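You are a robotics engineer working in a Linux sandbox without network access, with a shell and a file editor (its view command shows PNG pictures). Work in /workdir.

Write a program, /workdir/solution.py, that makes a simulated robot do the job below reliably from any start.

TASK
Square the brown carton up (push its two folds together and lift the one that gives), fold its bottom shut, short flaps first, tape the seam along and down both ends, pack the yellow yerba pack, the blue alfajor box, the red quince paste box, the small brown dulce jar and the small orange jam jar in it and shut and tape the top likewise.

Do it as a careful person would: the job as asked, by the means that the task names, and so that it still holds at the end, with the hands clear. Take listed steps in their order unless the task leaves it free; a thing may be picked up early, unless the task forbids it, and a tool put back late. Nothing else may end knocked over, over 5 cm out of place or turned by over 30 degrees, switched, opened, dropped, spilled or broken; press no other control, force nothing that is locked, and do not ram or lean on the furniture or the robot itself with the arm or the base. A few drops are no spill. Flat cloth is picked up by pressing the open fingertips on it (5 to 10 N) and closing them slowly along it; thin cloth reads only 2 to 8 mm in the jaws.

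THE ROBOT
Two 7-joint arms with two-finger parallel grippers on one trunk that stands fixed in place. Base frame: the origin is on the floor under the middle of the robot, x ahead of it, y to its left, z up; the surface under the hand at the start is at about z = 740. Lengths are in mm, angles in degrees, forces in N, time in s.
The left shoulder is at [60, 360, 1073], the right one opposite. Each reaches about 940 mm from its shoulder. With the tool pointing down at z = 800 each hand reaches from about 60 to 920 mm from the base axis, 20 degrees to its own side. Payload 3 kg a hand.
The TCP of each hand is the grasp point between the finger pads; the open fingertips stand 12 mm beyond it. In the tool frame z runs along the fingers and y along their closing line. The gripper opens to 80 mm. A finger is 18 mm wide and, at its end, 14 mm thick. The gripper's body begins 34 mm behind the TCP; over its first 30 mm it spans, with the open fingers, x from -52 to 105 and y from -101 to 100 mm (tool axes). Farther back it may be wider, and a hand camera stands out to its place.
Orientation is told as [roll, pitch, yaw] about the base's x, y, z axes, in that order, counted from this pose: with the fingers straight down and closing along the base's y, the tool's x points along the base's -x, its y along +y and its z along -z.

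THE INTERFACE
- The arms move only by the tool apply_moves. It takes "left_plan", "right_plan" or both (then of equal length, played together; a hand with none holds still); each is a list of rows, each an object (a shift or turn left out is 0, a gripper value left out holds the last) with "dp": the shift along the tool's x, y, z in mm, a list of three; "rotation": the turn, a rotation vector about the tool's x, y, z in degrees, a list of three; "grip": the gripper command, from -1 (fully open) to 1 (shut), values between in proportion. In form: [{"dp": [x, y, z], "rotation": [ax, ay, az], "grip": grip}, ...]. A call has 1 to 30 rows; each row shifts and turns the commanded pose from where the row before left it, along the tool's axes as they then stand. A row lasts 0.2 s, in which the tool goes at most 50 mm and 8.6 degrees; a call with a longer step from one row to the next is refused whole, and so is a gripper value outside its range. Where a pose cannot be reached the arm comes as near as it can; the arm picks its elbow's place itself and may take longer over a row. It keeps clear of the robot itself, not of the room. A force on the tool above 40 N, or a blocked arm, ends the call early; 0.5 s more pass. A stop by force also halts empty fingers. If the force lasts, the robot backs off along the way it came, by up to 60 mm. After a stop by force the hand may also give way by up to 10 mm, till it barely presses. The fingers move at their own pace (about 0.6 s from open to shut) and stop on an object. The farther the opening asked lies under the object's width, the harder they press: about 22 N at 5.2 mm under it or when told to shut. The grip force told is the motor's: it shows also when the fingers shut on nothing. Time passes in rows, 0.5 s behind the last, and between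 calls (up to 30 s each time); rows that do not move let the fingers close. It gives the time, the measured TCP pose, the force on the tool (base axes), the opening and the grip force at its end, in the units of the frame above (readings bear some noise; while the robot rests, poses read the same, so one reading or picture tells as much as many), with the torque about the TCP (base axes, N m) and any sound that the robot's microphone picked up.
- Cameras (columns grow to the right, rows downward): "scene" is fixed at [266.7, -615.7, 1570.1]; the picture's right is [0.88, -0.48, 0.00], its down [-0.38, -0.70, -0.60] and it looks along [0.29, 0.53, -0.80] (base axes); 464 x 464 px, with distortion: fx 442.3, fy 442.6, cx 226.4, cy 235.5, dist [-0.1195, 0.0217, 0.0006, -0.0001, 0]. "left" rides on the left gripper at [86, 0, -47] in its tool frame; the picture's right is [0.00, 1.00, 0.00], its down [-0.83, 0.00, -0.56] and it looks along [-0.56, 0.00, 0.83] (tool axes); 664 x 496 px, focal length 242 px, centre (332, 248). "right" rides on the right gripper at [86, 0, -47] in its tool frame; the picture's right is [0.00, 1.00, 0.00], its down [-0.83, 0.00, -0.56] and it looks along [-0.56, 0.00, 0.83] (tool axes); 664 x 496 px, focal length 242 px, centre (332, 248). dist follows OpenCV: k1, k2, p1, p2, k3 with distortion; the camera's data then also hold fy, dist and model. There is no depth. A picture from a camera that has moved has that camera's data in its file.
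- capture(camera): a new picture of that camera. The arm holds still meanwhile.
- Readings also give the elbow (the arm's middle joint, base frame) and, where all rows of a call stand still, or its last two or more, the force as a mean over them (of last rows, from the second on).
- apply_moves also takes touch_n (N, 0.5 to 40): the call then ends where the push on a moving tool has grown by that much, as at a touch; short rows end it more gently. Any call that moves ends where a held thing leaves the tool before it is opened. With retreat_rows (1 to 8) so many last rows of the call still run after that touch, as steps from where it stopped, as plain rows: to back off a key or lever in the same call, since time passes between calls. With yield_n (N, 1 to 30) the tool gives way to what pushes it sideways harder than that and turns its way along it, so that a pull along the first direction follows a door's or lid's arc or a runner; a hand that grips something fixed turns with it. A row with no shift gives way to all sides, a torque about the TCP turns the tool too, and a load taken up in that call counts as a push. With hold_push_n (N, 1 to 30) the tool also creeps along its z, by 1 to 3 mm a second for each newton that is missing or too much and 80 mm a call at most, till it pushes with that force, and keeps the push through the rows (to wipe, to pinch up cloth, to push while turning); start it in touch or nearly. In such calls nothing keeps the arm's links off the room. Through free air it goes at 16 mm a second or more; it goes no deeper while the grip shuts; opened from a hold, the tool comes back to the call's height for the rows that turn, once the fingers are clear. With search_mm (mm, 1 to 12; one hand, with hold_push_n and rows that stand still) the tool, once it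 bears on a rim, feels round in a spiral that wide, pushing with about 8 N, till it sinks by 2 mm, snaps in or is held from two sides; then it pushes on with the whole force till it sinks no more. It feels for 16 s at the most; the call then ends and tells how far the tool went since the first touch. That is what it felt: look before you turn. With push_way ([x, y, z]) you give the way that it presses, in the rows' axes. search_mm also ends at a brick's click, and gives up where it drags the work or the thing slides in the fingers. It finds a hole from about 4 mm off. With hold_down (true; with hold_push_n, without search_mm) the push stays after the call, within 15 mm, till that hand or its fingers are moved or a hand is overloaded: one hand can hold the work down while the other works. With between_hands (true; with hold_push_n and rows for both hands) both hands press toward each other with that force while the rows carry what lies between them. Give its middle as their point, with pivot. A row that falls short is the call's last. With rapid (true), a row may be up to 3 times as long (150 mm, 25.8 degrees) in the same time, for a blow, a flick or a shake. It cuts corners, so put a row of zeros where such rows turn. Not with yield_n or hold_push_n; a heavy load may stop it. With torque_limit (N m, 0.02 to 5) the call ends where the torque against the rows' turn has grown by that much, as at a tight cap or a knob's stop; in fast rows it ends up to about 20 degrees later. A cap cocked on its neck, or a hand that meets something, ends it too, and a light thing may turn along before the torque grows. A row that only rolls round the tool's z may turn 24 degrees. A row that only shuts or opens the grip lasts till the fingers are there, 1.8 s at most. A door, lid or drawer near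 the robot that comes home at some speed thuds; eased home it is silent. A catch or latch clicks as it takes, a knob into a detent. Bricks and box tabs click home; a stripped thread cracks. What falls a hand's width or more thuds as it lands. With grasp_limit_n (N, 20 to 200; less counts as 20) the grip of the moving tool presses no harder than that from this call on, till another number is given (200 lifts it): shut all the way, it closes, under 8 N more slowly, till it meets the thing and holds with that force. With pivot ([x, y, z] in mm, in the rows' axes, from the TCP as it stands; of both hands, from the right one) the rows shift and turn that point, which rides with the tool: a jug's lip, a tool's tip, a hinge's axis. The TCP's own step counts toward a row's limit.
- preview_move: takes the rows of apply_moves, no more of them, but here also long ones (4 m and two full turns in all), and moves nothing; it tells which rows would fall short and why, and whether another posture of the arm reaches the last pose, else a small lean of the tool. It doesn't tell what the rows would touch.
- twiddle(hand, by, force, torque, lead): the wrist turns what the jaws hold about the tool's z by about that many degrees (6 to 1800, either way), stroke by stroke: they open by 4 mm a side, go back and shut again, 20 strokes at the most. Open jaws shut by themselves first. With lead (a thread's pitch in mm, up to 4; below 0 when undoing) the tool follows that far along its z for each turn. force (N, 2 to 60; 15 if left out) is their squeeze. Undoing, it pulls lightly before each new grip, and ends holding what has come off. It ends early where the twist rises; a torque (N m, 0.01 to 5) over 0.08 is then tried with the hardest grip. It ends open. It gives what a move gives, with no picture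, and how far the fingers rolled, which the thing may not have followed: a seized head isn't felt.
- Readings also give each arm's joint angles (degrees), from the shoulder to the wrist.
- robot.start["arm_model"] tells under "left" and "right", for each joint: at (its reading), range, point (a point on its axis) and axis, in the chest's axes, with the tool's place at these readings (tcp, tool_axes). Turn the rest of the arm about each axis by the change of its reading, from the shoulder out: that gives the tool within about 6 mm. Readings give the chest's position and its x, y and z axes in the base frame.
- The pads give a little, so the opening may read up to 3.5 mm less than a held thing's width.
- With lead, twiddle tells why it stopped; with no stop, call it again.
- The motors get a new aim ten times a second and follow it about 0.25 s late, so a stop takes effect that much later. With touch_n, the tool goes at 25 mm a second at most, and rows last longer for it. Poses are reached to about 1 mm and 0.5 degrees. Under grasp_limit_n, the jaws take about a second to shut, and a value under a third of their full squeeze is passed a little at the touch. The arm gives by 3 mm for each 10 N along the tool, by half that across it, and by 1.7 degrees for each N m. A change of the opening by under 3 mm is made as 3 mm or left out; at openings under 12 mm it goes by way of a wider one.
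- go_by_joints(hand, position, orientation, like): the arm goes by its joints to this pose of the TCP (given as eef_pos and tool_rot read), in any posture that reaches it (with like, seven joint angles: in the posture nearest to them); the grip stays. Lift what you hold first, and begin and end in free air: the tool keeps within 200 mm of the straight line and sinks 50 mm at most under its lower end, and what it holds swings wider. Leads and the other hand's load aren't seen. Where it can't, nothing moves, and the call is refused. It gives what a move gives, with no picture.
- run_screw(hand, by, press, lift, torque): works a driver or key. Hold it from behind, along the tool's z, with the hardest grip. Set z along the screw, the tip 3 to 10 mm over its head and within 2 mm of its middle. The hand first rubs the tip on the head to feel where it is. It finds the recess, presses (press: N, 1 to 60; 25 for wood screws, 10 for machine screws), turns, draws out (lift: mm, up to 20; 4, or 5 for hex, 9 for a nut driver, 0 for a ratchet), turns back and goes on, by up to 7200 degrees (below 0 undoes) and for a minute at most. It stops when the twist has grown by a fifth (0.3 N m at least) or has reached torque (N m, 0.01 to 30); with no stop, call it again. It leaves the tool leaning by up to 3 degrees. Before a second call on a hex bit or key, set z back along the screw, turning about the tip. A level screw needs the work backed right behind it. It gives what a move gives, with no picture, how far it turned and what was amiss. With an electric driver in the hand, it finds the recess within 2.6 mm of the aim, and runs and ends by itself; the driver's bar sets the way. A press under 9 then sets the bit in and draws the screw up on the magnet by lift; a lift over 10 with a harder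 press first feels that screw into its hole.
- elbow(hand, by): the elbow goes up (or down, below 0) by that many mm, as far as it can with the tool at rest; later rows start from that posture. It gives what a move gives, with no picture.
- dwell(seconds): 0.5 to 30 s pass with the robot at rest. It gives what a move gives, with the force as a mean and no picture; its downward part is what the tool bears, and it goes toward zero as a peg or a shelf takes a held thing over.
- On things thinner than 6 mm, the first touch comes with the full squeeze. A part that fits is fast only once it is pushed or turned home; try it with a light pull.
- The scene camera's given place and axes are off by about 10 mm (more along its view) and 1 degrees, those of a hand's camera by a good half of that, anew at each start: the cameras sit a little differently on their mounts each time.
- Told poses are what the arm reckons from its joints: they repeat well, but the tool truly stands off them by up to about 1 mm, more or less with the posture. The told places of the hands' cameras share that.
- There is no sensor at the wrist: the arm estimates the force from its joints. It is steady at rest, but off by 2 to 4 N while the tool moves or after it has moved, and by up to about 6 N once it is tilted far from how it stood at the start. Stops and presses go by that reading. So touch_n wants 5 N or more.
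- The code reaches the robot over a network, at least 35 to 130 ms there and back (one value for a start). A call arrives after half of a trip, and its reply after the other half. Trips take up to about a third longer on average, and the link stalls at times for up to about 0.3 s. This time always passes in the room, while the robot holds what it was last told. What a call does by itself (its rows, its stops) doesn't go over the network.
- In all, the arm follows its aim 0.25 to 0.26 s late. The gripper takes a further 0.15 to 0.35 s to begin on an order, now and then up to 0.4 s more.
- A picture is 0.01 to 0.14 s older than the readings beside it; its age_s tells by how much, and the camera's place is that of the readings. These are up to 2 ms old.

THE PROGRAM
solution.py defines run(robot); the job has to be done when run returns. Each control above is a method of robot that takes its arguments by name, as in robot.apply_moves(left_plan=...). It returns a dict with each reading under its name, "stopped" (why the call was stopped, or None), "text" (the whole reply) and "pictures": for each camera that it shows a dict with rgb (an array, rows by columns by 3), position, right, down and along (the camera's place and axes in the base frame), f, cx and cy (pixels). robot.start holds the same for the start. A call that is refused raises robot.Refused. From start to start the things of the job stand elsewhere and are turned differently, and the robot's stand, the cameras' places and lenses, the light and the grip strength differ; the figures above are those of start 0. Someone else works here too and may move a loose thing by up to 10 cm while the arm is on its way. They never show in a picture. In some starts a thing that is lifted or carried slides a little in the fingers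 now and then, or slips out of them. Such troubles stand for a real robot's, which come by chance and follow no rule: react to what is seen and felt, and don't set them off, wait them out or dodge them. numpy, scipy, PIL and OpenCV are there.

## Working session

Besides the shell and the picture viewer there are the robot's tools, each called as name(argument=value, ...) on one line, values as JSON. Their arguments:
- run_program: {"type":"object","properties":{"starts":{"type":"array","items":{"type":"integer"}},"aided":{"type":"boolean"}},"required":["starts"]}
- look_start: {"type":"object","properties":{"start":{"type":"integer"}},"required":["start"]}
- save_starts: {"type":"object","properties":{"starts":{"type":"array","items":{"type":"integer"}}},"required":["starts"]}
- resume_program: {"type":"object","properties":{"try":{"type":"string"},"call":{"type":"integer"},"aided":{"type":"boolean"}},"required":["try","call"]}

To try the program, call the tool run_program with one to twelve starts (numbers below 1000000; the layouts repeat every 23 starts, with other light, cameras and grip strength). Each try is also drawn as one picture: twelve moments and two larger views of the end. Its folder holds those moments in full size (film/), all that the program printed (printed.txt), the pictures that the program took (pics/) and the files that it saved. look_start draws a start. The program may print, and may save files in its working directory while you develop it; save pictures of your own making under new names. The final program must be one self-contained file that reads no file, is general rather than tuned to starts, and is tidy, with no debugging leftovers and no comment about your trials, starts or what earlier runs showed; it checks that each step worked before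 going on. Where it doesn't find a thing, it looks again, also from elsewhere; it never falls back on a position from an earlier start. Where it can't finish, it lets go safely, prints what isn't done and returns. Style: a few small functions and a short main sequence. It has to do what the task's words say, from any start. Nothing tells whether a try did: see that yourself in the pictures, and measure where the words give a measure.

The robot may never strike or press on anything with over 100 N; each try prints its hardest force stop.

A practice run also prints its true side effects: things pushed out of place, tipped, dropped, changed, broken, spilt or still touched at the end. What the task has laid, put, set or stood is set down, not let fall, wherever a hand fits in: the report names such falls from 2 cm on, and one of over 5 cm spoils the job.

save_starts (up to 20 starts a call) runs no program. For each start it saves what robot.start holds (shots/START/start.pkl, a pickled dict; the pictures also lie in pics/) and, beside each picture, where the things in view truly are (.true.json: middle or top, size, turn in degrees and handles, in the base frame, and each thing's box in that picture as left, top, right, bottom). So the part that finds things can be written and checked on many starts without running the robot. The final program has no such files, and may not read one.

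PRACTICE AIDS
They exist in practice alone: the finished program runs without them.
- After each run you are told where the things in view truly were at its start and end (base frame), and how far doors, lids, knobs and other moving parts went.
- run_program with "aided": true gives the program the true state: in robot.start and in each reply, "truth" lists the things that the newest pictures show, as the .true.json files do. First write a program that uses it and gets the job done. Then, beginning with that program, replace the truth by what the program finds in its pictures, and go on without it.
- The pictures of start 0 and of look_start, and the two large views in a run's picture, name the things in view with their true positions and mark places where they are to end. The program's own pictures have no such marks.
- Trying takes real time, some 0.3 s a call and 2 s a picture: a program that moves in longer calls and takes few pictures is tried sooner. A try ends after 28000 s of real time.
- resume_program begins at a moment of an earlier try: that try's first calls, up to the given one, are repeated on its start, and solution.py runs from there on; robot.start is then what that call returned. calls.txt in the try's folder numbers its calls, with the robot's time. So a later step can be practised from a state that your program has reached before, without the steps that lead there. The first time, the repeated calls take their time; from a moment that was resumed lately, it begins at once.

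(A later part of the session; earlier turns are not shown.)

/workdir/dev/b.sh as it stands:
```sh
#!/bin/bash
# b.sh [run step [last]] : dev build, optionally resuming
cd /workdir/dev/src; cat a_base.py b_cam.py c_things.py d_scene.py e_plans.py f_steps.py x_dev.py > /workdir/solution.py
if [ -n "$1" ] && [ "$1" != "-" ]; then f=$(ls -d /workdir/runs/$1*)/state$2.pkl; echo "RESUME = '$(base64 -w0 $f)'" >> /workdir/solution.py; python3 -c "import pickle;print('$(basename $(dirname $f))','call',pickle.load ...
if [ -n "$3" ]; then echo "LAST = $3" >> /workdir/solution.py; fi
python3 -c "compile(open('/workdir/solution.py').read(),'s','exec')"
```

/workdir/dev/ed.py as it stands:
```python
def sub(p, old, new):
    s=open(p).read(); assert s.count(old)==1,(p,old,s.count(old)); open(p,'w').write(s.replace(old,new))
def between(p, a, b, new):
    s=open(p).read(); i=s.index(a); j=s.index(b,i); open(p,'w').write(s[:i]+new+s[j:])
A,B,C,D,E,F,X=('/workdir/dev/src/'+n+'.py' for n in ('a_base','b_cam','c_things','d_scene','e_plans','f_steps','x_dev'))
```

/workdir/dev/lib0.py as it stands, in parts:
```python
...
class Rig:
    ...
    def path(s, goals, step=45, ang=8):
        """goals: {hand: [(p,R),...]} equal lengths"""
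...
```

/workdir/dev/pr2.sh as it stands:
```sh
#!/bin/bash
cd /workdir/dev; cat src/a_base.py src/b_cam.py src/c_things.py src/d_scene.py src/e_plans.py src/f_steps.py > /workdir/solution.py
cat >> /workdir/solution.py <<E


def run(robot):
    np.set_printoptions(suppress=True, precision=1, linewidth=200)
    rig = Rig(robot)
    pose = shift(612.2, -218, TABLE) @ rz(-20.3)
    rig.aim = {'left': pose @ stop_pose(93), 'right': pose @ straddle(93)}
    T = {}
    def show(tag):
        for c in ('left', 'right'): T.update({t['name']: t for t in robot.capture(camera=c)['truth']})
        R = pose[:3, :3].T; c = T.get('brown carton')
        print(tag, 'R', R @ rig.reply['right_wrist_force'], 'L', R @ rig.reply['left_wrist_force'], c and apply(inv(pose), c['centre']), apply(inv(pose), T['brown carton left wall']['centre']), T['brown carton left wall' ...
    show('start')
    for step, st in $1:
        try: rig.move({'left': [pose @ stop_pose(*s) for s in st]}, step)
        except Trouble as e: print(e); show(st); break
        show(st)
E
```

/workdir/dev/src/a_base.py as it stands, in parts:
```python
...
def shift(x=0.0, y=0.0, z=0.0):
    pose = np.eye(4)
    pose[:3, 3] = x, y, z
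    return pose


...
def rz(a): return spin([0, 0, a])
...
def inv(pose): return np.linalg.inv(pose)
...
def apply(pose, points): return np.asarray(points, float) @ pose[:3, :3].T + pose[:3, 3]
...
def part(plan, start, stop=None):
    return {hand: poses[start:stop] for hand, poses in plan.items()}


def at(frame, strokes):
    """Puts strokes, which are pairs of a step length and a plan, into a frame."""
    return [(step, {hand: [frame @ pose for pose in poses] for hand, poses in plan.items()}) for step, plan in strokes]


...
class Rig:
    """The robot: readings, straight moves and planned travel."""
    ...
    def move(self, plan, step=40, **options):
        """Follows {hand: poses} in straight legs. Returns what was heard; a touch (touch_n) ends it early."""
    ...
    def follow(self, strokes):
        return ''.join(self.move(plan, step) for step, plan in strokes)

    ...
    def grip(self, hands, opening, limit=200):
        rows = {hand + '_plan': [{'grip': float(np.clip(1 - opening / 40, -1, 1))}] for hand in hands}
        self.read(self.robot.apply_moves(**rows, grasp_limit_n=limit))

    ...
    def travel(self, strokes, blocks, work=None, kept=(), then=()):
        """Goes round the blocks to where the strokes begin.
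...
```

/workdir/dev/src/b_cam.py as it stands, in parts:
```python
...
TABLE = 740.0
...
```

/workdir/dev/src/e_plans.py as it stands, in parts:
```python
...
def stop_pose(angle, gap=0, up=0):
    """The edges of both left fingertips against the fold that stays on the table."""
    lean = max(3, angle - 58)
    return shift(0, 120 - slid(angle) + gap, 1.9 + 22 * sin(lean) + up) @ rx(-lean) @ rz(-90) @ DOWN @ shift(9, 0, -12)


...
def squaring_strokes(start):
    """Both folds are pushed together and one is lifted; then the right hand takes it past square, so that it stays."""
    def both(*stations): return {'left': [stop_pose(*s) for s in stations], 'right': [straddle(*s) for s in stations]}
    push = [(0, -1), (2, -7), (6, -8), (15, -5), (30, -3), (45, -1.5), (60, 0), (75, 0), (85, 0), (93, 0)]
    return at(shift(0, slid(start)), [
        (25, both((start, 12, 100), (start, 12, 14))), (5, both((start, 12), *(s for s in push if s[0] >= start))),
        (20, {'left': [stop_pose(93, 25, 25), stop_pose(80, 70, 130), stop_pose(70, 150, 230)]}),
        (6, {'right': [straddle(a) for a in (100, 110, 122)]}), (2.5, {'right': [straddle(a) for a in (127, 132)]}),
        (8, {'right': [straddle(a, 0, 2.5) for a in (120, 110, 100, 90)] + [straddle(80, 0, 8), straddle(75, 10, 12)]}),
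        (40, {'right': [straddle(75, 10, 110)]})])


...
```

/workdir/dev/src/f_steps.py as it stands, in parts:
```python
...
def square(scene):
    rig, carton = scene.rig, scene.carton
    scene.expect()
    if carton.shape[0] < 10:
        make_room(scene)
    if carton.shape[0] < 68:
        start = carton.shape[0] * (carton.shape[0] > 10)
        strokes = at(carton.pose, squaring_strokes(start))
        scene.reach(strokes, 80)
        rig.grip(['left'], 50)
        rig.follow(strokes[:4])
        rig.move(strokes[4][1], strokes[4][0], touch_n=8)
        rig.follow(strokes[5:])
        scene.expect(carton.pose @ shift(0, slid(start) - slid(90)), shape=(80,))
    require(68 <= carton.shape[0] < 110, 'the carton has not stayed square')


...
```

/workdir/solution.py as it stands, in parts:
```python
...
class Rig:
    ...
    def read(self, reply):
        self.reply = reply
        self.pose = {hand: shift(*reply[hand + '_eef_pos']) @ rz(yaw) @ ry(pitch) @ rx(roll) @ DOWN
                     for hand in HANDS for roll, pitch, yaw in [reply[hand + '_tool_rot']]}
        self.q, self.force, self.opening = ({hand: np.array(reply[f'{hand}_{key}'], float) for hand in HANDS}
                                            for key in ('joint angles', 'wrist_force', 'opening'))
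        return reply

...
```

resume_program(try="124_start6018", call=112, aided=true)

```text
start 6018: the program ran to its end; ended at 170 s after 5 calls; force stops 0; side effects: encomienda right is still touched; encomienda back is still touched; picture: runs/127_start6018/film.png
truly, at the start (base frame, mm): brown carton middle [577.0, -167.0, 742.0], turned -92.0 degrees; yellow yerba pack middle [550.0, 122.0, 775.0], turned 83.0 degrees; brown carton inside top [532.0, -165.0, 823.0], turned -92.0 degrees; blue alfajor box middle [459.0, 133.0, 771.0], turned 83.0 degrees; red quince paste box middle [684.0, 106.0, 767.0], turned 83.0 degrees; small brown dulce jar middle [618.0, 61.0, 779.0], turned 83.0 degrees; small orange jam jar middle [631.0, 165.0, 779.0], turned 83.0 degrees; brown carton back wall middle [572.0, -326.0, 751.0], turned to 178.0 degrees (shut 90.0, open 0.0); brown carton back top flap middle [664.0, -329.0, 751.0], turned to 0.0 degrees (shut 90.0, open 0.0); brown carton back bottom flap middle [481.0, -324.0, 751.0], turned to 0.0 degrees (shut 90.0, open 0.0); brown carton front top flap middle [668.0, -169.0, 742.0], turned to 0.0 degrees (shut 90.0, open 0.0); brown carton left wall middle [578.0, -126.0, 748.0], turned to 2.0 degrees (shut 90.0, open 0.0); brown carton left top flap middle [665.0, -129.0, 748.0], turned to 0.0 degrees (shut 90.0, open 0.0); carton leaflet middle [865.0, -348.0, 873.0], turned -100.0 degrees; brown carton front bottom flap middle [485.0, -164.0, 742.0], turned to 0.0 degrees (shut 90.0, open 0.0); brown carton left bottom flap middle [490.0, -124.0, 748.0], turned to 0.0 degrees (shut 90.0, open 0.0)
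truly, at the end (base frame, mm): yellow yerba pack middle [550.0, 122.0, 775.0], turned 83.0 degrees; blue alfajor box middle [459.0, 133.0, 771.0], turned 83.0 degrees; red quince paste box middle [684.0, 106.0, 767.0], turned 83.0 degrees; small brown dulce jar middle [618.0, 61.0, 779.0], turned 83.0 degrees; small orange jam jar middle [631.0, 165.0, 779.0], turned 83.0 degrees; brown carton back wall middle [595.0, -267.0, 905.0], turned to 84.4 degrees (shut 90.0, open 0.0); brown carton right wall middle [551.0, -389.0, 823.0], turned to 95.6 degrees (shut 90.0, open 0.0); brown carton back top flap middle [681.0, -298.0, 905.0], turned to 0.0 degrees (shut 90.0, open 0.0); brown carton back bottom flap middle [509.0, -236.0, 905.0], turned to 0.0 degrees (shut 90.0, open 0.0); brown carton right top flap middle [633.0, -419.0, 823.0], turned to -0.0 degrees (shut 90.0, open 0.0); brown carton right bottom flap middle [468.0, -359.0, 823.0], turned to -0.0 degrees (shut 90.0, open 0.0); brown carton front bottom flap middle [504.0, -251.0, 742.0], turned to 0.0 degrees (shut 90.0, open 0.0); brown carton left wall middle [634.0, -160.0, 823.0], turned to 95.6 degrees (shut 90.0, open 0.0); brown carton left top flap middle [716.0, -190.0, 823.0], turned to 0.0 degrees (shut 90.0, open 0.0); brown carton left bottom flap middle [552.0, -130.0, 823.0], turned to 0.0 degrees (shut 90.0, open 0.0); green parts tray middle [563.0, 121.0, 746.0], turned 83.0 degrees
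truly, parts that move: brown carton back wall turns from 90 (shut) to 0 (open) degrees: 178 at the start, 83.4 to 178 on the way, 84.4 at the end; brown carton back top flap turns from 90 (shut) to 0 (open) degrees: 0 at the start, 0 to 0 on the way, 0 at the end; brown carton back bottom flap turns from 90 (shut) to 0 (open) degrees: 0 at the start, 0 to 0 on the way, 0 at the end; brown carton front top flap turns from 90 (shut) to 0 (open) degrees: 0 at the start, 0 to 0 on the way, 0 at the end; brown carton left wall turns from 90 (shut) to 0 (open) degrees: 2 at the start, 2 to 96.6 on the way, 95.6 at the end; brown carton left top flap turns from 90 (shut) to 0 (open) degrees: 0 at the start, 0 to 0 on the way, 0 at the end; brown carton front bottom flap turns from 90 (shut) to 0 (open) degrees: 0 at the start, 0 to 0 on the way, 0 at the end; brown carton left bottom flap turns from 90 (shut) to 0 (open) degrees: 0 at the start, 0 to 0 on the way, 0 at the end
start R [-2.6 -4.8  8.3] L [-0.2  5.6 -2.3] [  1.4 -67.7   5. ] [ 0.7 61.  89. ] 96.6
[(93, 14, 0), (93, 28, 25), (80, 70, 130), (70, 150, 230)] R [-1.6 -0.6  7.7] L [ 0.2 -1.7 -0.6] [  1.4 -67.7   5. ] [ 0.3 62.  83. ] 95.6
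```

```bash
cp /workdir/dev/solution_119.py /workdir/solution.py
```

```text
(no output)
```

```bash
cd /workdir/dev; sed -i "s/^    show('start')$//" pr2.sh; ./pr2.sh "[(20, [(93,25,25),(80,70,130),(70,150,230)])]"
```

```text
(no output)
```

resume_program(try="124_start6018", call=112, aided=true)

```text
start 6018: the program ran to its end; ended at 169 s after 3 calls; force stops 0; side effects: encomienda right is still touched; encomienda back is still touched; picture: runs/128_start6018/film.png
truly, at the start (base frame, mm): brown carton middle [577.0, -167.0, 742.0], turned -92.0 degrees; yellow yerba pack middle [550.0, 122.0, 775.0], turned 83.0 degrees; brown carton inside top [532.0, -165.0, 823.0], turned -92.0 degrees; blue alfajor box middle [459.0, 133.0, 771.0], turned 83.0 degrees; red quince paste box middle [684.0, 106.0, 767.0], turned 83.0 degrees; small brown dulce jar middle [618.0, 61.0, 779.0], turned 83.0 degrees; small orange jam jar middle [631.0, 165.0, 779.0], turned 83.0 degrees; brown carton back wall middle [572.0, -326.0, 751.0], turned to 178.0 degrees (shut 90.0, open 0.0); brown carton back top flap middle [664.0, -329.0, 751.0], turned to 0.0 degrees (shut 90.0, open 0.0); brown carton back bottom flap middle [481.0, -324.0, 751.0], turned to 0.0 degrees (shut 90.0, open 0.0); brown carton front top flap middle [668.0, -169.0, 742.0], turned to 0.0 degrees (shut 90.0, open 0.0); brown carton left wall middle [578.0, -126.0, 748.0], turned to 2.0 degrees (shut 90.0, open 0.0); brown carton left top flap middle [665.0, -129.0, 748.0], turned to 0.0 degrees (shut 90.0, open 0.0); carton leaflet middle [865.0, -348.0, 873.0], turned -100.0 degrees; brown carton front bottom flap middle [485.0, -164.0, 742.0], turned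 to 0.0 degrees (shut 90.0, open 0.0); brown carton left bottom flap middle [490.0, -124.0, 748.0], turned to 0.0 degrees (shut 90.0, open 0.0)
truly, at the end (base frame, mm): yellow yerba pack middle [550.0, 122.0, 775.0], turned 83.0 degrees; blue alfajor box middle [459.0, 133.0, 771.0], turned 83.0 degrees; red quince paste box middle [684.0, 106.0, 767.0], turned 83.0 degrees; small brown dulce jar middle [618.0, 61.0, 779.0], turned 83.0 degrees; small orange jam jar middle [631.0, 165.0, 779.0], turned 83.0 degrees; brown carton back wall middle [594.0, -267.0, 905.0], turned to 84.1 degrees (shut 90.0, open 0.0); brown carton right wall middle [550.0, -389.0, 823.0], turned to 95.9 degrees (shut 90.0, open 0.0); brown carton back top flap middle [680.0, -298.0, 905.0], turned to 0.0 degrees (shut 90.0, open 0.0); brown carton back bottom flap middle [508.0, -235.0, 905.0], turned to 0.0 degrees (shut 90.0, open 0.0); brown carton right top flap middle [632.0, -419.0, 823.0], turned to -0.0 degrees (shut 90.0, open 0.0); brown carton right bottom flap middle [468.0, -359.0, 823.0], turned to -0.0 degrees (shut 90.0, open 0.0); brown carton front bottom flap middle [503.0, -251.0, 742.0], turned to 0.0 degrees (shut 90.0, open 0.0); brown carton left wall middle [633.0, -160.0, 823.0], turned to 95.9 degrees (shut 90.0, open 0.0); brown carton left top flap middle [715.0, -190.0, 823.0], turned to 0.0 degrees (shut 90.0, open 0.0); brown carton left bottom flap middle [551.0, -130.0, 823.0], turned to 0.0 degrees (shut 90.0, open 0.0); green parts tray middle [563.0, 121.0, 746.0], turned 83.0 degrees
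truly, parts that move: brown carton back wall turns from 90 (shut) to 0 (open) degrees: 178 at the start, 83.5 to 178 on the way, 84.1 at the end; brown carton back top flap turns from 90 (shut) to 0 (open) degrees: 0 at the start, 0 to 0 on the way, 0 at the end; brown carton back bottom flap turns from 90 (shut) to 0 (open) degrees: 0 at the start, 0 to 0 on the way, 0 at the end; brown carton front top flap turns from 90 (shut) to 0 (open) degrees: 0 at the start, 0 to 0 on the way, 0 at the end; brown carton left wall turns from 90 (shut) to 0 (open) degrees: 2 at the start, 2 to 96.5 on the way, 95.9 at the end; brown carton left top flap turns from 90 (shut) to 0 (open) degrees: 0 at the start, 0 to 0 on the way, 0 at the end; brown carton front bottom flap turns from 90 (shut) to 0 (open) degrees: 0 at the start, 0 to 0 on the way, 0 at the end; brown carton left bottom flap turns from 90 (shut) to 0 (open) degrees: 0 at the start, 0 to 0 on the way, 0 at the end
[(93, 25, 25), (80, 70, 130), (70, 150, 230)] R [-1.2 -2.5  9. ] L [ 0.3 -0.9  0. ] None [-0.6 61.6 83. ] 95.9
```

```bash
cp /workdir/dev/solution_119.py /workdir/solution.py; cd /workdir/dev; python3 - <<'E'
import glob,re,numpy as np
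# forces at the left hand's withdrawal in earlier logged runs
out=[]
for f in sorted(glob.glob('/workdir/runs/*/log.txt')):
    L=open(f).read().split('STEP 2')[0]
    if 'RETRY' in L: out.append((f.split('/')[-2], re.findall(r'RETRY.*',L)[0][:110]))
print(out[-8:])
E
grep -l "Trying to square" ../runs/*/printed.txt | tail -8
```

```text
[('079_start40', 'RETRY 71 stopped in row 6 (right hand): the force on the tool passed its limit at 40 N (the readings are from '), ('082_start32', 'RETRY 73 stopped in row 2 (right hand): the force on the tool passed its limit at 40 N (the readings are from '), ('086_start39', 'RETRY 488 stopped in row 22 (left hand): the force on the tool changed by as much as was asked; the commanded '), ('087_start39', 'RETRY 408 the fingers have missed the alfajor box'), ('104_start2016', 'RETRY 110 a place is out of reach'), ('106_start3007', 'RETRY 61 the yerba pack is not back in its place'), ('106_start3010', 'RETRY 63 the yerba pack is not back in its place'), ('106_start3014', 'RETRY 65 the yerba pack is not back in its place')]
../runs/074_start9/printed.txt
../runs/079_start40/printed.txt
../runs/082_start32/printed.txt
../runs/103_start2016/printed.txt
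../runs/104_start2016/printed.txt
../runs/124_start6018/printed.txt
```

```bash
cd /workdir/runs; for r in 082_start32 079_start40; do grep -m1 -B6 -A1 "RETRY" $r/log.txt | cut -c1-200; grep -m3 "^F.*carton" <(sed -n '/RETRY/,$p' $r/log.txt) | cut -c1-140; head -4 $r/printed.txt | cut -c1-100; echo; done; grep -n "stop_pose(93" 082_start32/solution.py; python3 - <<'E'
import glob,re
# left withdrawal: forces before and after, in the latest logged runs
for f in sorted(glob.glob('/workdir/runs/*/log.txt'))[::-1]:
    T=open(f).read()
    if 'STEP 1 ' not in T or 'STEP 2' not in T: continue
    L=[l.split() for l in T.split('STEP 1 ')[1].split('STEP 2')[0].splitlines() if ' apply ' in l]
    k=[i for i in range(1,len(L)) if 'lr' in L[i-1] and 'l' in L[i] and 'lr' in L[i-2]]
    if k:
        i=k[-1]; a=L[i-1]; b=L[i]
        print(f.split('/')[-2], a[a.index('lr')+1:a.index('lr')+3], b[b.index('l')+2], end=' | ')
    if f.split('/')[-2][:3] < '088': break
E
```

```text
  68 apply [-73,20,81,156,-46,29,40] r [1,1,1] [-1,0,-1] 80.0 80.0 
R [0.9]
  71 apply [-43,29,47,150,-67,22,55] r [1,2,1] [1,2,2] 80.0 80.0 
  72 apply [-42,31,45,149,-70,23,58] r [2,0,1] [-2,-1,22] 80.0 79.8 
  73 apply [-41,31,46,148,-69,23,57] r [2,1,1] [-2,1,6] 80.0 79.8 stopped in row 2 (right hand): the force on the tool passed its limit at 40 N (the readings are from after the stop); the commanded po
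TROUBLE ['stops so far: 1, the hardest at 40 N', 'stopped in row 2 (right hand): the force on the tool passed its limit at 40 N (the readings are from after the stop); the commanded pose is now the me
RETRY 73 stopped in row 2 (right hand): the force on the tool passed its limit at 40 N (the readings are from after the stop); the commanded pose is now the measured one
  74 dwell  [2,1,1] [-2,1,6] 80.0 79.8 
F 90 carton [ 418. -161.   10.] [2.] [0.92] err [-1.5 -1.4] 0.6 Bb0 Bf0 Bl0 Br-0 Tb0 Tf0 Tl0 Tr-0 w2
F 96 carton [ 418. -162.   10.] [2.] [0.91] err [-1.4 -1.3] 0.7 Bb0 Bf0 Bl0 Br-0 Tb0 Tf0 Tl0 Tr-0 w2
F 119 carton [ 449. -137.   11.] [2.] [0.9] err [-1.5 -1.4] 0.5 Bb0 Bf0 Bl0 Br-0 Tb0 Tf0 Tl0 Tr-0 w2
Trying to square the carton: stopped in row 2 (right hand): the force on the tool passed its limit a
all done 650 1474

  66 go_by right [-2,-1,0] [-2,-1,0] 79.9 79.9 
  67 apply [100,36,-77,147,60,41,-24] r [-2,-1,0] [-2,-1,0] 79.9 79.9 
R [0.89]
  70 apply [85,42,-59,143,74,36,-32] r [-2,-1,0] [0,-1,1] 79.9 79.9 
  71 apply [83,43,-56,142,76,36,-34] r [-2,-1,0] [-2,0,2] 79.9 79.9 stopped in row 6 (right hand): the force on the tool passed its limit at 40 N (the readings are from after the stop); the commanded 
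TROUBLE ['stops so far: 1, the hardest at 40 N', 'stopped in row 6 (right hand): the force on the tool passed its limit at 40 N (the readings are from after the stop); the commanded pose is now the me
RETRY 71 stopped in row 6 (right hand): the force on the tool passed its limit at 40 N (the readings are from after the stop); the commanded pose is now the measured one
  72 dwell  [-2,-1,0] [-2,0,2] 79.9 79.9 
F 87 carton [ 475. -175.   -4.] [3.] [0.86] err [-0.5  0.1] -0.3 Bb0 Bf0 Bl0 Br-0 Tb0 Tf0 Tl0 Tr-0 w2
F 93 carton [ 475. -175.   -4.] [3.] [0.86] err [-0.7  0.1] -0.3 Bb0 Bf0 Bl0 Br-0 Tb0 Tf0 Tl0 Tr-0 w2
F 117 carton [ 450. -171.  -14.] [3.] [0.87] err [-1.9 -0.2] -0.1 Bb0 Bf0 Bl0 Br-0 Tb0 Tf0 Tl0 Tr-0 w2
Trying to square the carton: stopped in row 6 (right hand): the force on the tool passed its limit a
Trying to shut the top: an arm fell short of its aim.
Letting go: an arm fell short of its aim.
Trying to shut the top: an arm fell short of its aim.

915:        (20, {'left': [stop_pose(93, 25, 25), stop_pose(80, 70, 130), stop_pose(70, 150, 230)]}),
112_start4023 ['[3,6,-4]', '[-4,-4,11]'] [-2,-1,10] | 112_start4020 ['[-2,8,-2]', '[0,-7,8]'] [-2,-3,10] | 112_start4019 ['[3,5,-3]', '[-3,-6,8]'] [-1,-1,9] | 112_start4018 ['[0,6,-1]', '[0,-4,6]'] [-1,-2,7] | 112_start4006 ['[-1,5,0]', '[1,-3,4]'] [0,0,4] | 112_start4001 ['[3,8,-2]', '[0,-4,8]'] [0,-1,8] | 109_start3014 ['[4,4,1]', '[-2,-6,12]'] [0,-3,11] | 109_start3010 ['[1,7,0]', '[-3,-6,8]'] [-1,-1,8] | 109_start3002 ['[3,6,-2]', '[-1,-7,8]'] [0,-2,8] | 108_start3019 ['[1,4,-4]', '[-2,-4,10]'] [0,-1,10] | 108_start3014 ['[4,6,2]', '[-1,-6,11]'] [0,-2,12] | 108_start3010 ['[0,8,0]', '[-2,-6,9]'] [1,-1,6] | 108_start3009 ['[1,6,-1]', '[-1,-5,8]'] [0,-2,7] | 108_start3007 ['[1,5,-2]', '[0,-4,11]'] [2,0,11] | 108_start3002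 ['[2,5,-1]', '[0,-4,9]'] [0,0,10] | 108_start2016 ['[1,7,-2]', '[-3,-7,10]'] [-1,-3,9] | 108_start2006 ['[-3,6,-1]', '[1,-4,7]'] [0,0,7] | 104_start2028 ['[0,6,-2]', '[0,-3,5]'] [-1,0,8] | 104_start2020 ['[0,6,0]', '[-2,-5,9]'] [-1,0,9] | 104_start2016 ['[1,5,-2]', '[-2,-7,8]'] [1,-3,8] | 101_start21 ['[4,8,-1]', '[-2,-5,9]'] [0,-2,7] | 101_start18 ['[-1,8,0]', '[0,-5,7]'] [-1,-2,7] | 101_start17 ['[2,6,-1]', '[-3,-3,12]'] [0,0,12] | 101_start1031 ['[1,9,-1]', '[2,-6,12]'] [3,-2,13] | 101_start1020 ['[0,6,-3]', '[-3,-7,10]'] [-2,-2,12] | 101_start1019 ['[0,5,-2]', '[0,-5,8]'] [1,-2,7] | 093_start70 ['[2,6,-1]', '[-2,-3,5]'] [-1,0,6] | 093_start69 ['[4,5,-3]', '[-2,-2,13]'] [-1,1,13] | 093_start68 ['[-1,4,-3]', '[2,-3,7]'] [0,0,7] | 093_start62 ['[1,4,1]', '[1,-1,5]'] [0,1,5] | 093_start61 ['[3,7,0]', '[-4,-6,9]'] [-2,-3,9] | 093_start60 ['[4,7,-3]', '[-2,-7,11]'] [0,-2,10] | 093_start57 ['[2,6,1]', '[0,-4,6]'] [0,0,6] | 093_start52 ['[4,6,-1]', '[-4,-5,11]'] [-2,0,10] | 093_start51 ['[0,7,-1]', '[-1,-3,8]'] [-2,0,10] | 093_start49 ['[2,9,-1]', '[-3,-6,10]'] [-1,-1,10] | 093_start44 ['[1,7,1]', '[-3,-6,10]'] [-1,-2,9] | 093_start27 ['[-2,7,-4]', '[0,-6,8]'] [1,-3,8] | 090_start82 ['[-1,8,-1]', '[1,-4,4]'] [1,0,6] | 090_start55 ['[0,8,1]', '[1,-3,9]'] [1,1,10] | 090_start54 ['[-3,6,-2]', '[-3,-5,11]'] [0,0,10] | 090_start53 ['[-1,6,1]', '[1,-4,7]'] [0,0,8] | 090_start52 ['[4,4,0]', '[-5,-4,11]'] [-2,0,10] | 090_start51 ['[1,7,-1]', '[-1,-3,9]'] [-1,1,9] | 090_start50 ['[-1,6,-2]', '[-2,-4,8]'] [-1,-1,6] | 090_start49 ['[-3,10,10]', '[-2,-4,7]'] [-2,0,7] | 090_start47 ['[3,8,-1]', '[0,-4,8]'] [1,-1,8] | 090_start44 ['[-1,6,0]', '[0,-5,8]'] [0,-1,8] | 090_start39 ['[-2,6,-3]', '[-2,-4,7]'] [-2,-1,8] | 090_start27 ['[-3,5,-3]', '[0,-5,7]'] [0,-2,7] | 088_start82 ['[-2,8,-1]',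 '[2,-3,6]'] [1,0,7] | 088_start66 ['[2,5,-4]', '[-2,-4,9]'] [-1,-2,9] | 088_start65 ['[0,3,-2]', '[1,-3,6]'] [1,0,7] | 088_start63 ['[-2,8,0]', '[-3,-3,11]'] [-3,0,10] | 088_start56 ['[-1,5,-3]', '[-1,-2,8]'] [0,0,8] | 088_start49 ['[2,8,-2]', '[-3,-6,9]'] [-1,-1,9] | 088_start47 ['[3,6,-1]', '[0,-5,7]'] [1,-2,7] | 088_start46 ['[5,7,-2]', '[-6,-5,11]'] [-2,-2,9] | 088_start44 ['[2,6,-2]', '[-1,-2,7]'] [1,0,7] | 088_start39 ['[-3,6,1]', '[0,-6,7]'] [-2,-1,7] | 088_start32 ['[0,7,-1]', '[-1,-4,10]'] [2,-1,8] | 088_start27 ['[-2,7,-2]', '[0,-5,8]'] [0,-2,8] | 084_start7 ['[0,5,0]', '[-2,-3,7]'] [0,0,7] | 
```

```bash
cd /workdir/dev; python3 - <<'E'
import sys; sys.path.insert(0,'/workdir/dev')
from ed import *
sub(E, "push = [(0, -1), (2, -7),", "push = [(2, -7),")
sub(E, """        (25, both((start, 12, 100), (start, 12, 14))), (5, both((start, 12), *(s for s in push if s[0] >= start))),
        (20, {'left': [stop_pose(93, 25, 25), stop_pose(80, 70, 130), stop_pose(70, 150, 230)]}),
""", """        (25, both((start, 12, 100), (start, 12, 14))),
        (5, both((start, 12), (start, -4), *(s for s in push if s[0] > start))),
        (20, {'left': [stop_pose(*s) for s in ((93, 12, 1), (93, 25, 25), (80, 70, 130), (70, 150, 230))]}),
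""")
sub(F, "start = carton.shape[0] * (carton.shape[0] > 10)", "start = (carton.shape[0] - 2) * (carton.shape[0] > 10)")
E
./b.sh - - 2; grep -n "    def survey" -A32 src/d_scene.py; grep -n "    def reach" -A22 src/d_scene.py
```

```text
53:    def survey(self):
54-        """Calibrates the cameras, and finds the table's edges and all things."""
55-        self.rig.grip(HANDS, 80)
56-        views = self.look_round()
57-        calibrate(views, list(self.cameras.values()))
58-        self.edge = 120 + table_edge(views, place(120, -200, TABLE, 0))
59-        left = 600 - table_edge(views, place(650, 600, TABLE, -90))
60-        self.table = box(range(self.edge, self.edge + 800, 6), range(left - 1200, left, 6), [TABLE])
61-        half_hidden = [thing for thing in self.things.values() if not self.recognise(thing, views)]
62-        for thing in half_hidden:
63-            self.find(thing, views)
64-        self.top = TABLE
65-
66-    def watch(self, thing, hands=HANDS, turn=0):
67-        """Pictures of a thing from above and from the side of each hand."""
68-        x, y, z = thing.middle()
69-        wide, height, plan = thing is self.carton, max(2 * z - TABLE + 90, TABLE + 320), {}
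70-        for hand in hands:
71-            yaw = {'left': -110, 'right': 70}[hand] * wide + turn
72-            poses = [place(x, y, height, yaw + aside) @ shift(-60 - 170 * wide - back) @ ry(-15 * wide) @ DOWN
73-                     for back in (0, 100) for aside in (0, 20, -20, 40, -40, 60, -60)]
74-            plan[hand] = [next((pose for pose in poses if margin_of(hand, [pose], self.blocks()) > 12), poses[0])]
75-        self.approach([(40, plan)], 80)
76-        return [self.look(hand) for hand in hands]
77-
78-    def spot(self, thing, views, anywhere):
79-        """Fits a thing to the views, leaving out what other things hide."""
80-        for view in views:
81-            def distance(item): return norm(item.middle() - view.pose[:3, 3])
82-            screens = [other for other in self.others(thing) if other.middle()[2] > TABLE + 12
83-                       and (anywhere or distance(other) < distance(thing))]
84-            corners = [apply(frame, box(*spans)) for other in screens for frame, *spans in other.boxes()]
85-            view.hidden = view.robot | view.cover(corners)
145:    def reach(self, strokes, opening):
146-        """Approaches the carton, and makes sure that it has not been moved meanwhile."""
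147-        carton, seen = self.carton, self.carton.pose
148-        self.approach(strokes, opening, carton)
149-        views = [self.look(hand) for hand in HANDS]
150-        pose, _, quality = self.spot(carton, views, False)
151-        if quality < 0.4:
152-            pose, _, quality = self.spot(carton, views, True)
153-        if quality > 0.4 and apart(pose, seen) > 12:
154-            self.find(carton)
155-            require(apart(carton.pose, seen) < 8, 'the carton has been moved')
156-            self.approach(strokes, opening, carton)
157-
158-    def choose_site(self, places, costs, tasks, spheres, slide=None):
159-        """The best of the places (x, y, yaw) for tasks in the carton's frame: clear of all things, and in reach."""
160-        def margins(site):
161-            if slide is not None:
162-                way = [blend(self.carton.pose, site, f) for f in np.linspace(0, 1, 9)]
163-                gaps = [least_gap(swept([pose], slide), things) for pose in way]
164-                yield 30 + 3 * (min(gaps) - min(gaps[0], 10))
165-            for k, strokes in enumerate(list(tasks)):       # the task that turned a place down last is tried first
166-                tasks.insert(0, tasks.pop(k))
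167-                yield 1.5 * best_courses(at(site, strokes), everything)[0] + 3
```

resume_program(try="124_start6018", call=129, aided=true)

```text
start 6018: the program ran to its end; ended at 670 s after 330 calls; force stops 2, the hardest at 46 N; side effects: none; picture: runs/129_start6018/film.png
truly, at the start (base frame, mm): brown carton middle [577.0, -167.0, 742.0], turned -92.0 degrees; yellow yerba pack middle [550.0, 122.0, 775.0], turned 83.0 degrees; brown carton inside top [532.0, -165.0, 823.0], turned -92.0 degrees; blue alfajor box middle [459.0, 133.0, 771.0], turned 83.0 degrees; red quince paste box middle [684.0, 106.0, 767.0], turned 83.0 degrees; small brown dulce jar middle [618.0, 61.0, 779.0], turned 83.0 degrees; small orange jam jar middle [631.0, 165.0, 779.0], turned 83.0 degrees; brown carton back wall middle [572.0, -326.0, 751.0], turned to 178.0 degrees (shut 90.0, open 0.0); brown carton back top flap middle [664.0, -329.0, 751.0], turned to 0.0 degrees (shut 90.0, open 0.0); brown carton back bottom flap middle [481.0, -324.0, 751.0], turned to 0.0 degrees (shut 90.0, open 0.0); brown carton front top flap middle [668.0, -169.0, 742.0], turned to 0.0 degrees (shut 90.0, open 0.0); brown carton left wall middle [578.0, -126.0, 748.0], turned to 2.0 degrees (shut 90.0, open 0.0); brown carton left top flap middle [665.0, -129.0, 748.0], turned to 0.0 degrees (shut 90.0, open 0.0); carton leaflet middle [865.0, -348.0, 873.0], turned -100.0 degrees; brown carton front bottom flap middle [485.0, -164.0, 742.0], turned to 0.0 degrees (shut 90.0, open 0.0); brown carton left bottom flap middle [490.0, -124.0, 748.0], turned to 0.0 degrees (shut 90.0, open 0.0)
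truly, at the end (base frame, mm): brown carton middle [462.0, -189.0, 871.0], turned -105.0 degrees; yellow yerba pack middle [545.0, 137.0, 775.0], turned 88.0 degrees; brown carton inside top [542.0, -209.0, 916.0], turned -105.0 degrees; blue alfajor box middle [453.0, 140.0, 771.0], turned 88.0 degrees; red quince paste box middle [680.0, 133.0, 767.0], turned 88.0 degrees; small brown dulce jar middle [609.0, 93.0, 779.0], turned 89.0 degrees; small orange jam jar middle [622.0, 187.0, 779.0], turned 88.0 degrees; brown carton right bottom flap middle [511.0, -327.0, 959.0], turned to -0.0 degrees (shut 90.0, open 0.0); brown carton left bottom flap middle [572.0, -92.0, 959.0], turned to 1.0 degrees (shut 90.0, open 0.0); brown carton left wall middle [573.0, -91.0, 871.0], turned to 89.9 degrees (shut 90.0, open 0.0); brown carton right wall middle [511.0, -327.0, 871.0], turned to 89.9 degrees (shut 90.0, open 0.0); brown carton back bottom flap middle [621.0, -230.0, 963.0], turned to 0.1 degrees (shut 90.0, open 0.0); brown carton front bottom flap middle [463.0, -189.0, 963.0], turned to 0.6 degrees (shut 90.0, open 0.0); brown carton back wall middle [621.0, -230.0, 871.0], turned to 90.1 degrees (shut 90.0, open 0.0); brown carton left top flap middle [573.0, -91.0, 784.0], turned to -0.0 degrees (shut 90.0, open 0.0); brown carton right top flap middle [511.0, -327.0, 784.0], turned to -0.0 degrees (shut 90.0, open 0.0)
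truly, parts that move: brown carton back wall turns from 90 (shut) to 0 (open) degrees: 178 at the start, 45.8 to 178 on the way, 90.1 at the end; brown carton back top flap turns from 90 (shut) to 0 (open) degrees: 0 at the start, 0 to 0.6 on the way, 0.2 at the end; brown carton back bottom flap turns from 90 (shut) to 0 (open) degrees: 0 at the start, 0 to 0.1 on the way, 0.1 at the end; brown carton front top flap turns from 90 (shut) to 0 (open) degrees: 0 at the start, 0 to 0.7 on the way, 0.7 at the end; brown carton left wall turns from 90 (shut) to 0 (open) degrees: 2 at the start, 2 to 134.2 on the way, 89.9 at the end; brown carton left top flap turns from 90 (shut) to 0 (open) degrees: 0 at the start, 0 to 0 on the way, -0 at the end; brown carton front bottom flap turns from 90 (shut) to 0 (open) degrees: 0 at the start, 0 to 0.7 on the way, 0.6 at the end; brown carton left bottom flap turns from 90 (shut) to 0 (open) degrees: 0 at the start, 0 to 1.8 on the way, 1 at the end
Trying to square the carton: the carton has not stayed square.
Trying to square the carton: the carton has not stayed square.
Trying to square the carton: the carton has not stayed square.
Trying to square the carton: stopped in row 14 (right hand): the force on the tool passed its limit at 46 N (the readings are from after the stop); the commanded pose is now the measured one.
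Trying to square the carton: the carton has not stayed square.
all done 330 406
```

```bash
cp /workdir/dev/solution_119.py /workdir/solution.py; grep -v "go_by" /workdir/runs/129_start6018/log.txt | sed -n '/STEP 0/,$p' | grep -v "^F [0-9]* [^c]" | cut -c1-150 | sed -E 's/\[-?[0-9]+(,-?[0-9]+){6}\] //g' | tail -42
```

```text
  257 apply r [0,-1,-1] [-1,1,-1] 80.0 80.0 
  258 apply r [0,-1,-1] [0,0,0] 80.0 80.0 
  259 apply l [0,-1,0] [0,0,0] 80.0 80.0 
  260 apply r [0,-1,0] [0,0,0] 80.0 80.0 
  261 apply lr [0,-1,-1] [0,0,0] 80.0 80.0 
  264 apply lr [0,-2,0] [0,-2,0] 80.0 80.0 
F 266 carton [ 648. -144.  -18.] [68.] [0.79] err [0.9 0.3] -0.7 age15 Bb0 Bf1 Bl1 Br-0 Tb0 Tf0 Tl-0 Tr-0 w68
  267 apply lr [0,-2,0] [0,-2,0] 80.0 80.0 
  270 apply lr [0,-2,0] [0,-2,0] 80.0 80.0 
F 272 carton [ 648. -144.  -18.] [68.] [0.77] err [0.8 0.2] -0.7 age21 Bb0 Bf1 Bl1 Br-0 Tb0 Tf0 Tl-0 Tr-0 w68
  273 apply lr [0,-2,0] [0,-2,0] 80.0 80.0 
  278 apply lr [1,-1,1] [0,1,1] 80.0 80.0 
R [0.71]
  281 apply l [1,-1,0] [0,1,0] 50.0 80.0 
  282 apply lr [-1,0,1] [-2,-1,-1] 50.0 80.0 
  283 apply lr [4,6,0] [-2,-2,10] 50.0 80.0 
  284 apply l [0,0,-1] [0,0,8] 50.0 79.8 
  285 apply r [0,0,-1] [0,1,2] 50.0 79.8 
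  286 apply r [0,0,-1] [-1,0,-1] 50.0 80.0 
  287 apply r [0,0,-1] [-1,0,0] 50.0 80.0 
  288 apply r [0,0,0] [0,0,-1] 50.0 80.0 
  289 apply lr [0,0,0] [0,0,0] 80.0 80.0 
  294 apply lr [0,0,0] [-1,0,1] 80.0 80.0 
F 296 carton [ 639. -173.  -18.] [82.] [0.72] err [1.3 0.4] 0.0 age2 Bb0 Bf1 Bl1 Br-0 Tb0 Tf0 Tl-0 Tr-0 w82
DONE 1 fmax 24
STEP 2 stand it bottom up 296
SITE [ 542. -209.   75.]
  297 apply lr [0,0,0] [-1,0,1] 70.0 70.0 
  304 apply lr [0,-2,0] [-2,0,-2] 70.0 70.0 
R [0.8]
  307 apply lr [0,-1,-1] [0,-2,-2] 70.0 70.0 
  308 apply lr [2,-1,-1] [1,-2,-1] 70.0 70.0 
  309 apply lr [3,7,0] [-1,-9,1] 70.0 70.0 
  310 apply lr [4,7,-3] [-4,-9,-2] 70.0 70.0 
  311 apply lr [4,7,-1] [-2,-13,-2] 70.0 70.0 
  312 apply lr [4,6,7] [-5,-11,7] 70.0 70.0 
  313 apply lr [1,-3,-1] [0,0,-1] 70.0 70.0 
  314 apply lr [1,-4,-1] [-1,-2,-3] 70.0 70.0 
  315 apply lr [1,-3,-1] [0,-1,-1] 80.0 80.0 
  328 apply lr [1,-1,0] [0,0,0] 80.0 80.0 
F 330 carton [ 542. -210.   76.] [ 1.  1. -2. -3.] [0.84] err [0.3 0.3] -0.5 Bb0 Bf1 Bl1 Br-0 Tb0 Tf1 Tl-0 Tr-0 w90
DONE 2 fmax 14
```

```bash
grep -v "go_by\|^TROUBLE" /workdir/runs/129_start6018/log.txt | sed -E 's/\[-?[0-9]+(,-?[0-9]+){6}\] //g; s/ Bb0.* w/ w/; s/ apply//; s/ [0-9]+\.[0-9] [0-9]+\.[0-9] / /; s/\(the readings.*//; s/stopped in row/STOP/; s/the force on the tool//' | awk '/^F|^R|STOP|RETRY|STEP|SITE/ {print; next} /\[-?[0-9]*[3-9],|,-?[0-9]*[4-9],|,-?[1-9][0-9],|,-?[0-9]*[4-9]\]|[1-9][0-9]\]/ {print}' | cut -c1-110 | head -70
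```

```text
STEP 0 look round 0
F 52 carton [ 605. -236.  -20.] [39.] [0.84] err [1.4 0.4] -0.3 w39
F 52 leaflet [ 739. -321.  -12.]  [0.46] err [128.8  -0.5] -88.3 age4 
F 52 tape gun [ 538. -606.  -16.]  [0.95] err [-0.4 -0.3] -0.6 age21 
F 52 yerba pack [550. 120. -98.]  [0.88] err [-1.6  0.1] 0.7 
F 52 alfajor box [458. 132. -97.]  [0.78] err [-1.   0.9] -0.1 
F 52 quince box [682. 105. -96.]  [0.6] err [-1.1  1.5] -0.7 
F 52 dulce jar [617.  61.   0.]  [1.0] err [0.7 0.5] 0.0 
F 52 jam jar [630. 164.   0.]  [0.87] err [1.4 1.4] 0.0 
F 52 tray [562. 121. -97.]  [0.92] err [0.1 0.5] 0.1 
STEP 1 square the carton 52
F 62 carton [ 607. -235.  -20.] [38.] [0.71] err [ 0.8 -1.1] -0.0 w39
R [0.81]
  73 lr [1,1,-2] [-3,-2,0] 
F 86 carton [ 610. -223.  -20.] [41.] [0.74] err [0.7 0.2] -0.1 w42
RETRY 86 the carton has not stayed square
F 99 carton [ 611. -224.  -20.] [41.] [0.8] err [-0.1  0.9] 0.1 age2 w42
F 105 carton [ 612. -224.  -20.] [41.] [0.78] err [-1.4  0.1] 0.5 age8 w42
R [0.78]
F 130 carton [ 621. -198.  -21.] [43.] [0.77] err [0.2 0.6] -0.4 age2 w44
RETRY 130 the carton has not stayed square
F 143 carton [ 620. -197.  -20.] [43.] [0.79] err [ 1.6 -0. ] -1.0 age15 w44
F 149 carton [ 620. -197.  -20.] [43.] [0.8] err [ 1.4 -0.5] -0.8 w44
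R [0.78]
F 174 carton [ 631. -174.  -21.] [44.] [0.78] err [-1.6  0. ] 0.8 age2 w44
RETRY 174 the carton has not stayed square
F 187 carton [ 629. -174.  -20.] [44.] [0.8] err [0.5 1. ] 0.3 age15 w44
F 193 carton [ 631. -174.  -21.] [44.] [0.81] err [-1.2  0.2] 0.8 age21 w44
R [0.79]
  205 lr [0,2,8] [-2,-3,-1] 
  207 r [-1,0,0] [0,0,-1] STOP 14 (right hand):  passed its limit at 46 N 
RETRY 207 STOP 14 (right hand):  passed its limit at 46 N 
  208 dwell  [0,1,0] [-1,-2,4] 
  209 l [0,1,0] [-1,-2,4] 
  210 l [0,-1,-1] [-1,-2,4] 
  211 r [0,-1,-1] [-1,-2,4] 
F 222 carton [ 651. -122.  -20.] [47.] [0.65] err [0. 1.] 0.2 age2 w47
F 228 carton [ 650. -121.  -20.] [47.] [0.73] err [0.4 0.5] 0.1 age8 w47
R [0.76]
  240 lr [0,1,-2] [-3,-1,-1] 
  242 r [0,-2,0] [-4,8,22] 
  243 r [0,-2,0] [-2,1,4] 
F 253 carton [ 648. -144.  -18.] [68.] [0.78] err [0.5 0.3] -0.6 age2 w68
RETRY 253 the carton has not stayed square
F 266 carton [ 648. -144.  -18.] [68.] [0.79] err [0.9 0.3] -0.7 age15 w68
F 272 carton [ 648. -144.  -18.] [68.] [0.77] err [0.8 0.2] -0.7 age21 w68
R [0.71]
  283 lr [4,6,0] [-2,-2,10] 
  284 l [0,0,-1] [0,0,8] 
F 296 carton [ 639. -173.  -18.] [82.] [0.72] err [1.3 0.4] 0.0 age2 w82
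STEP 2 stand it bottom up 296
SITE [ 542. -209.   75.]
R [0.8]
  309 lr [3,7,0] [-1,-9,1] 
  310 lr [4,7,-3] [-4,-9,-2] 
  311 lr [4,7,-1] [-2,-13,-2] 
  312 lr [4,6,7] [-5,-11,7] 
  314 lr [1,-4,-1] [-1,-2,-3] 
F 330 carton [ 542. -210.   76.] [ 1.  1. -2. -3.] [0.84] err [0.3 0.3] -0.5 w90
```

```bash
cd /workdir/dev; cat > pr3.sh <<'S'
#!/bin/bash
cd /workdir/dev; cat src/a_base.py src/b_cam.py src/c_things.py src/d_scene.py src/e_plans.py src/f_steps.py > /workdir/solution.py
cat >> /workdir/solution.py <<E


def run(robot):
    np.set_printoptions(suppress=True, precision=0, linewidth=200)
    rig = Rig(robot); T = {}
    def see():
        for c in ('left', 'right'): T.update({t['name']: t for t in robot.capture(camera=c)['truth']})
    see(); c = T['brown carton']
    pose = shift(*c['centre'][:2], TABLE) @ rz(c['yaw'] + 90) @ shift(0, $2)
    def show(tag):
        T.clear(); see(); R = pose[:3, :3].T
        w = {n.split()[2]: t for n, t in T.items() if n.endswith('wall')}
        tip = apply(inv(pose) @ rig.pose['right'], (0, -40, 12))
        print(tag, 'R', R @ rig.reply['right_wrist_force'], 'L', R @ rig.reply['left_wrist_force'], 'tip', tip[1:], {n: (apply(inv(pose), t['centre'])[1:], t.get('now')) for n, t in w.items() if n != 'right'})
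    strokes = at(pose, squaring_strokes($1))
    rig.travel(strokes, []); rig.grip(['left'], 50); rig.follow(strokes[:1])
    for k in range(len(strokes[1][1]['left'])):
        rig.move(part(strokes[1][1], k, k + 1), 5); show(k)
    for k in range(2, 6):
        rig.follow(strokes[k:k + 1]); show('s%d' % k)
    rig.follow(strokes[6:]); show('end')
E
S
chmod +x pr3.sh; ./pr3.sh 36 0; grep -n "^def tube_parts" -A14 src/c_things.py
```

```text
13:def tube_parts(angle):
14-    """The carton on a long wall, opened by the angle; y points to the fold that stays down, x to the top flaps."""
15-    def walls(half, inset):
16-        rise = shift(0, -160 * cos(angle), 160 * sin(angle))
17-        frames = ((shift(0, 120, 3.5) @ rx(180), 240), (shift(0, -120, 3.5) @ rx(180 - angle), 160),
18-                  (rise @ shift(0, -120, 3.5), 240), (rise @ shift(0, 120, 3.5) @ rx(-angle), 160))
19-        return np.vstack([apply(frame, box((-half, half), (inset, length - inset), (0, 3.5)))
20-                          for frame, length in frames])
21-    return [walls(130.5, 3), walls(50.5, 0)]
22-
23-
24-def standing(height):
25-    """The standing carton, x along it, by how far its upper flaps are folded in: left, right, far and near."""
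26-    def ring(long, short, zs):
27-        return np.vstack([box((-long, long), (-83.3, 83.3), zs), box((-123, 123), (-short, short), zs)])
```

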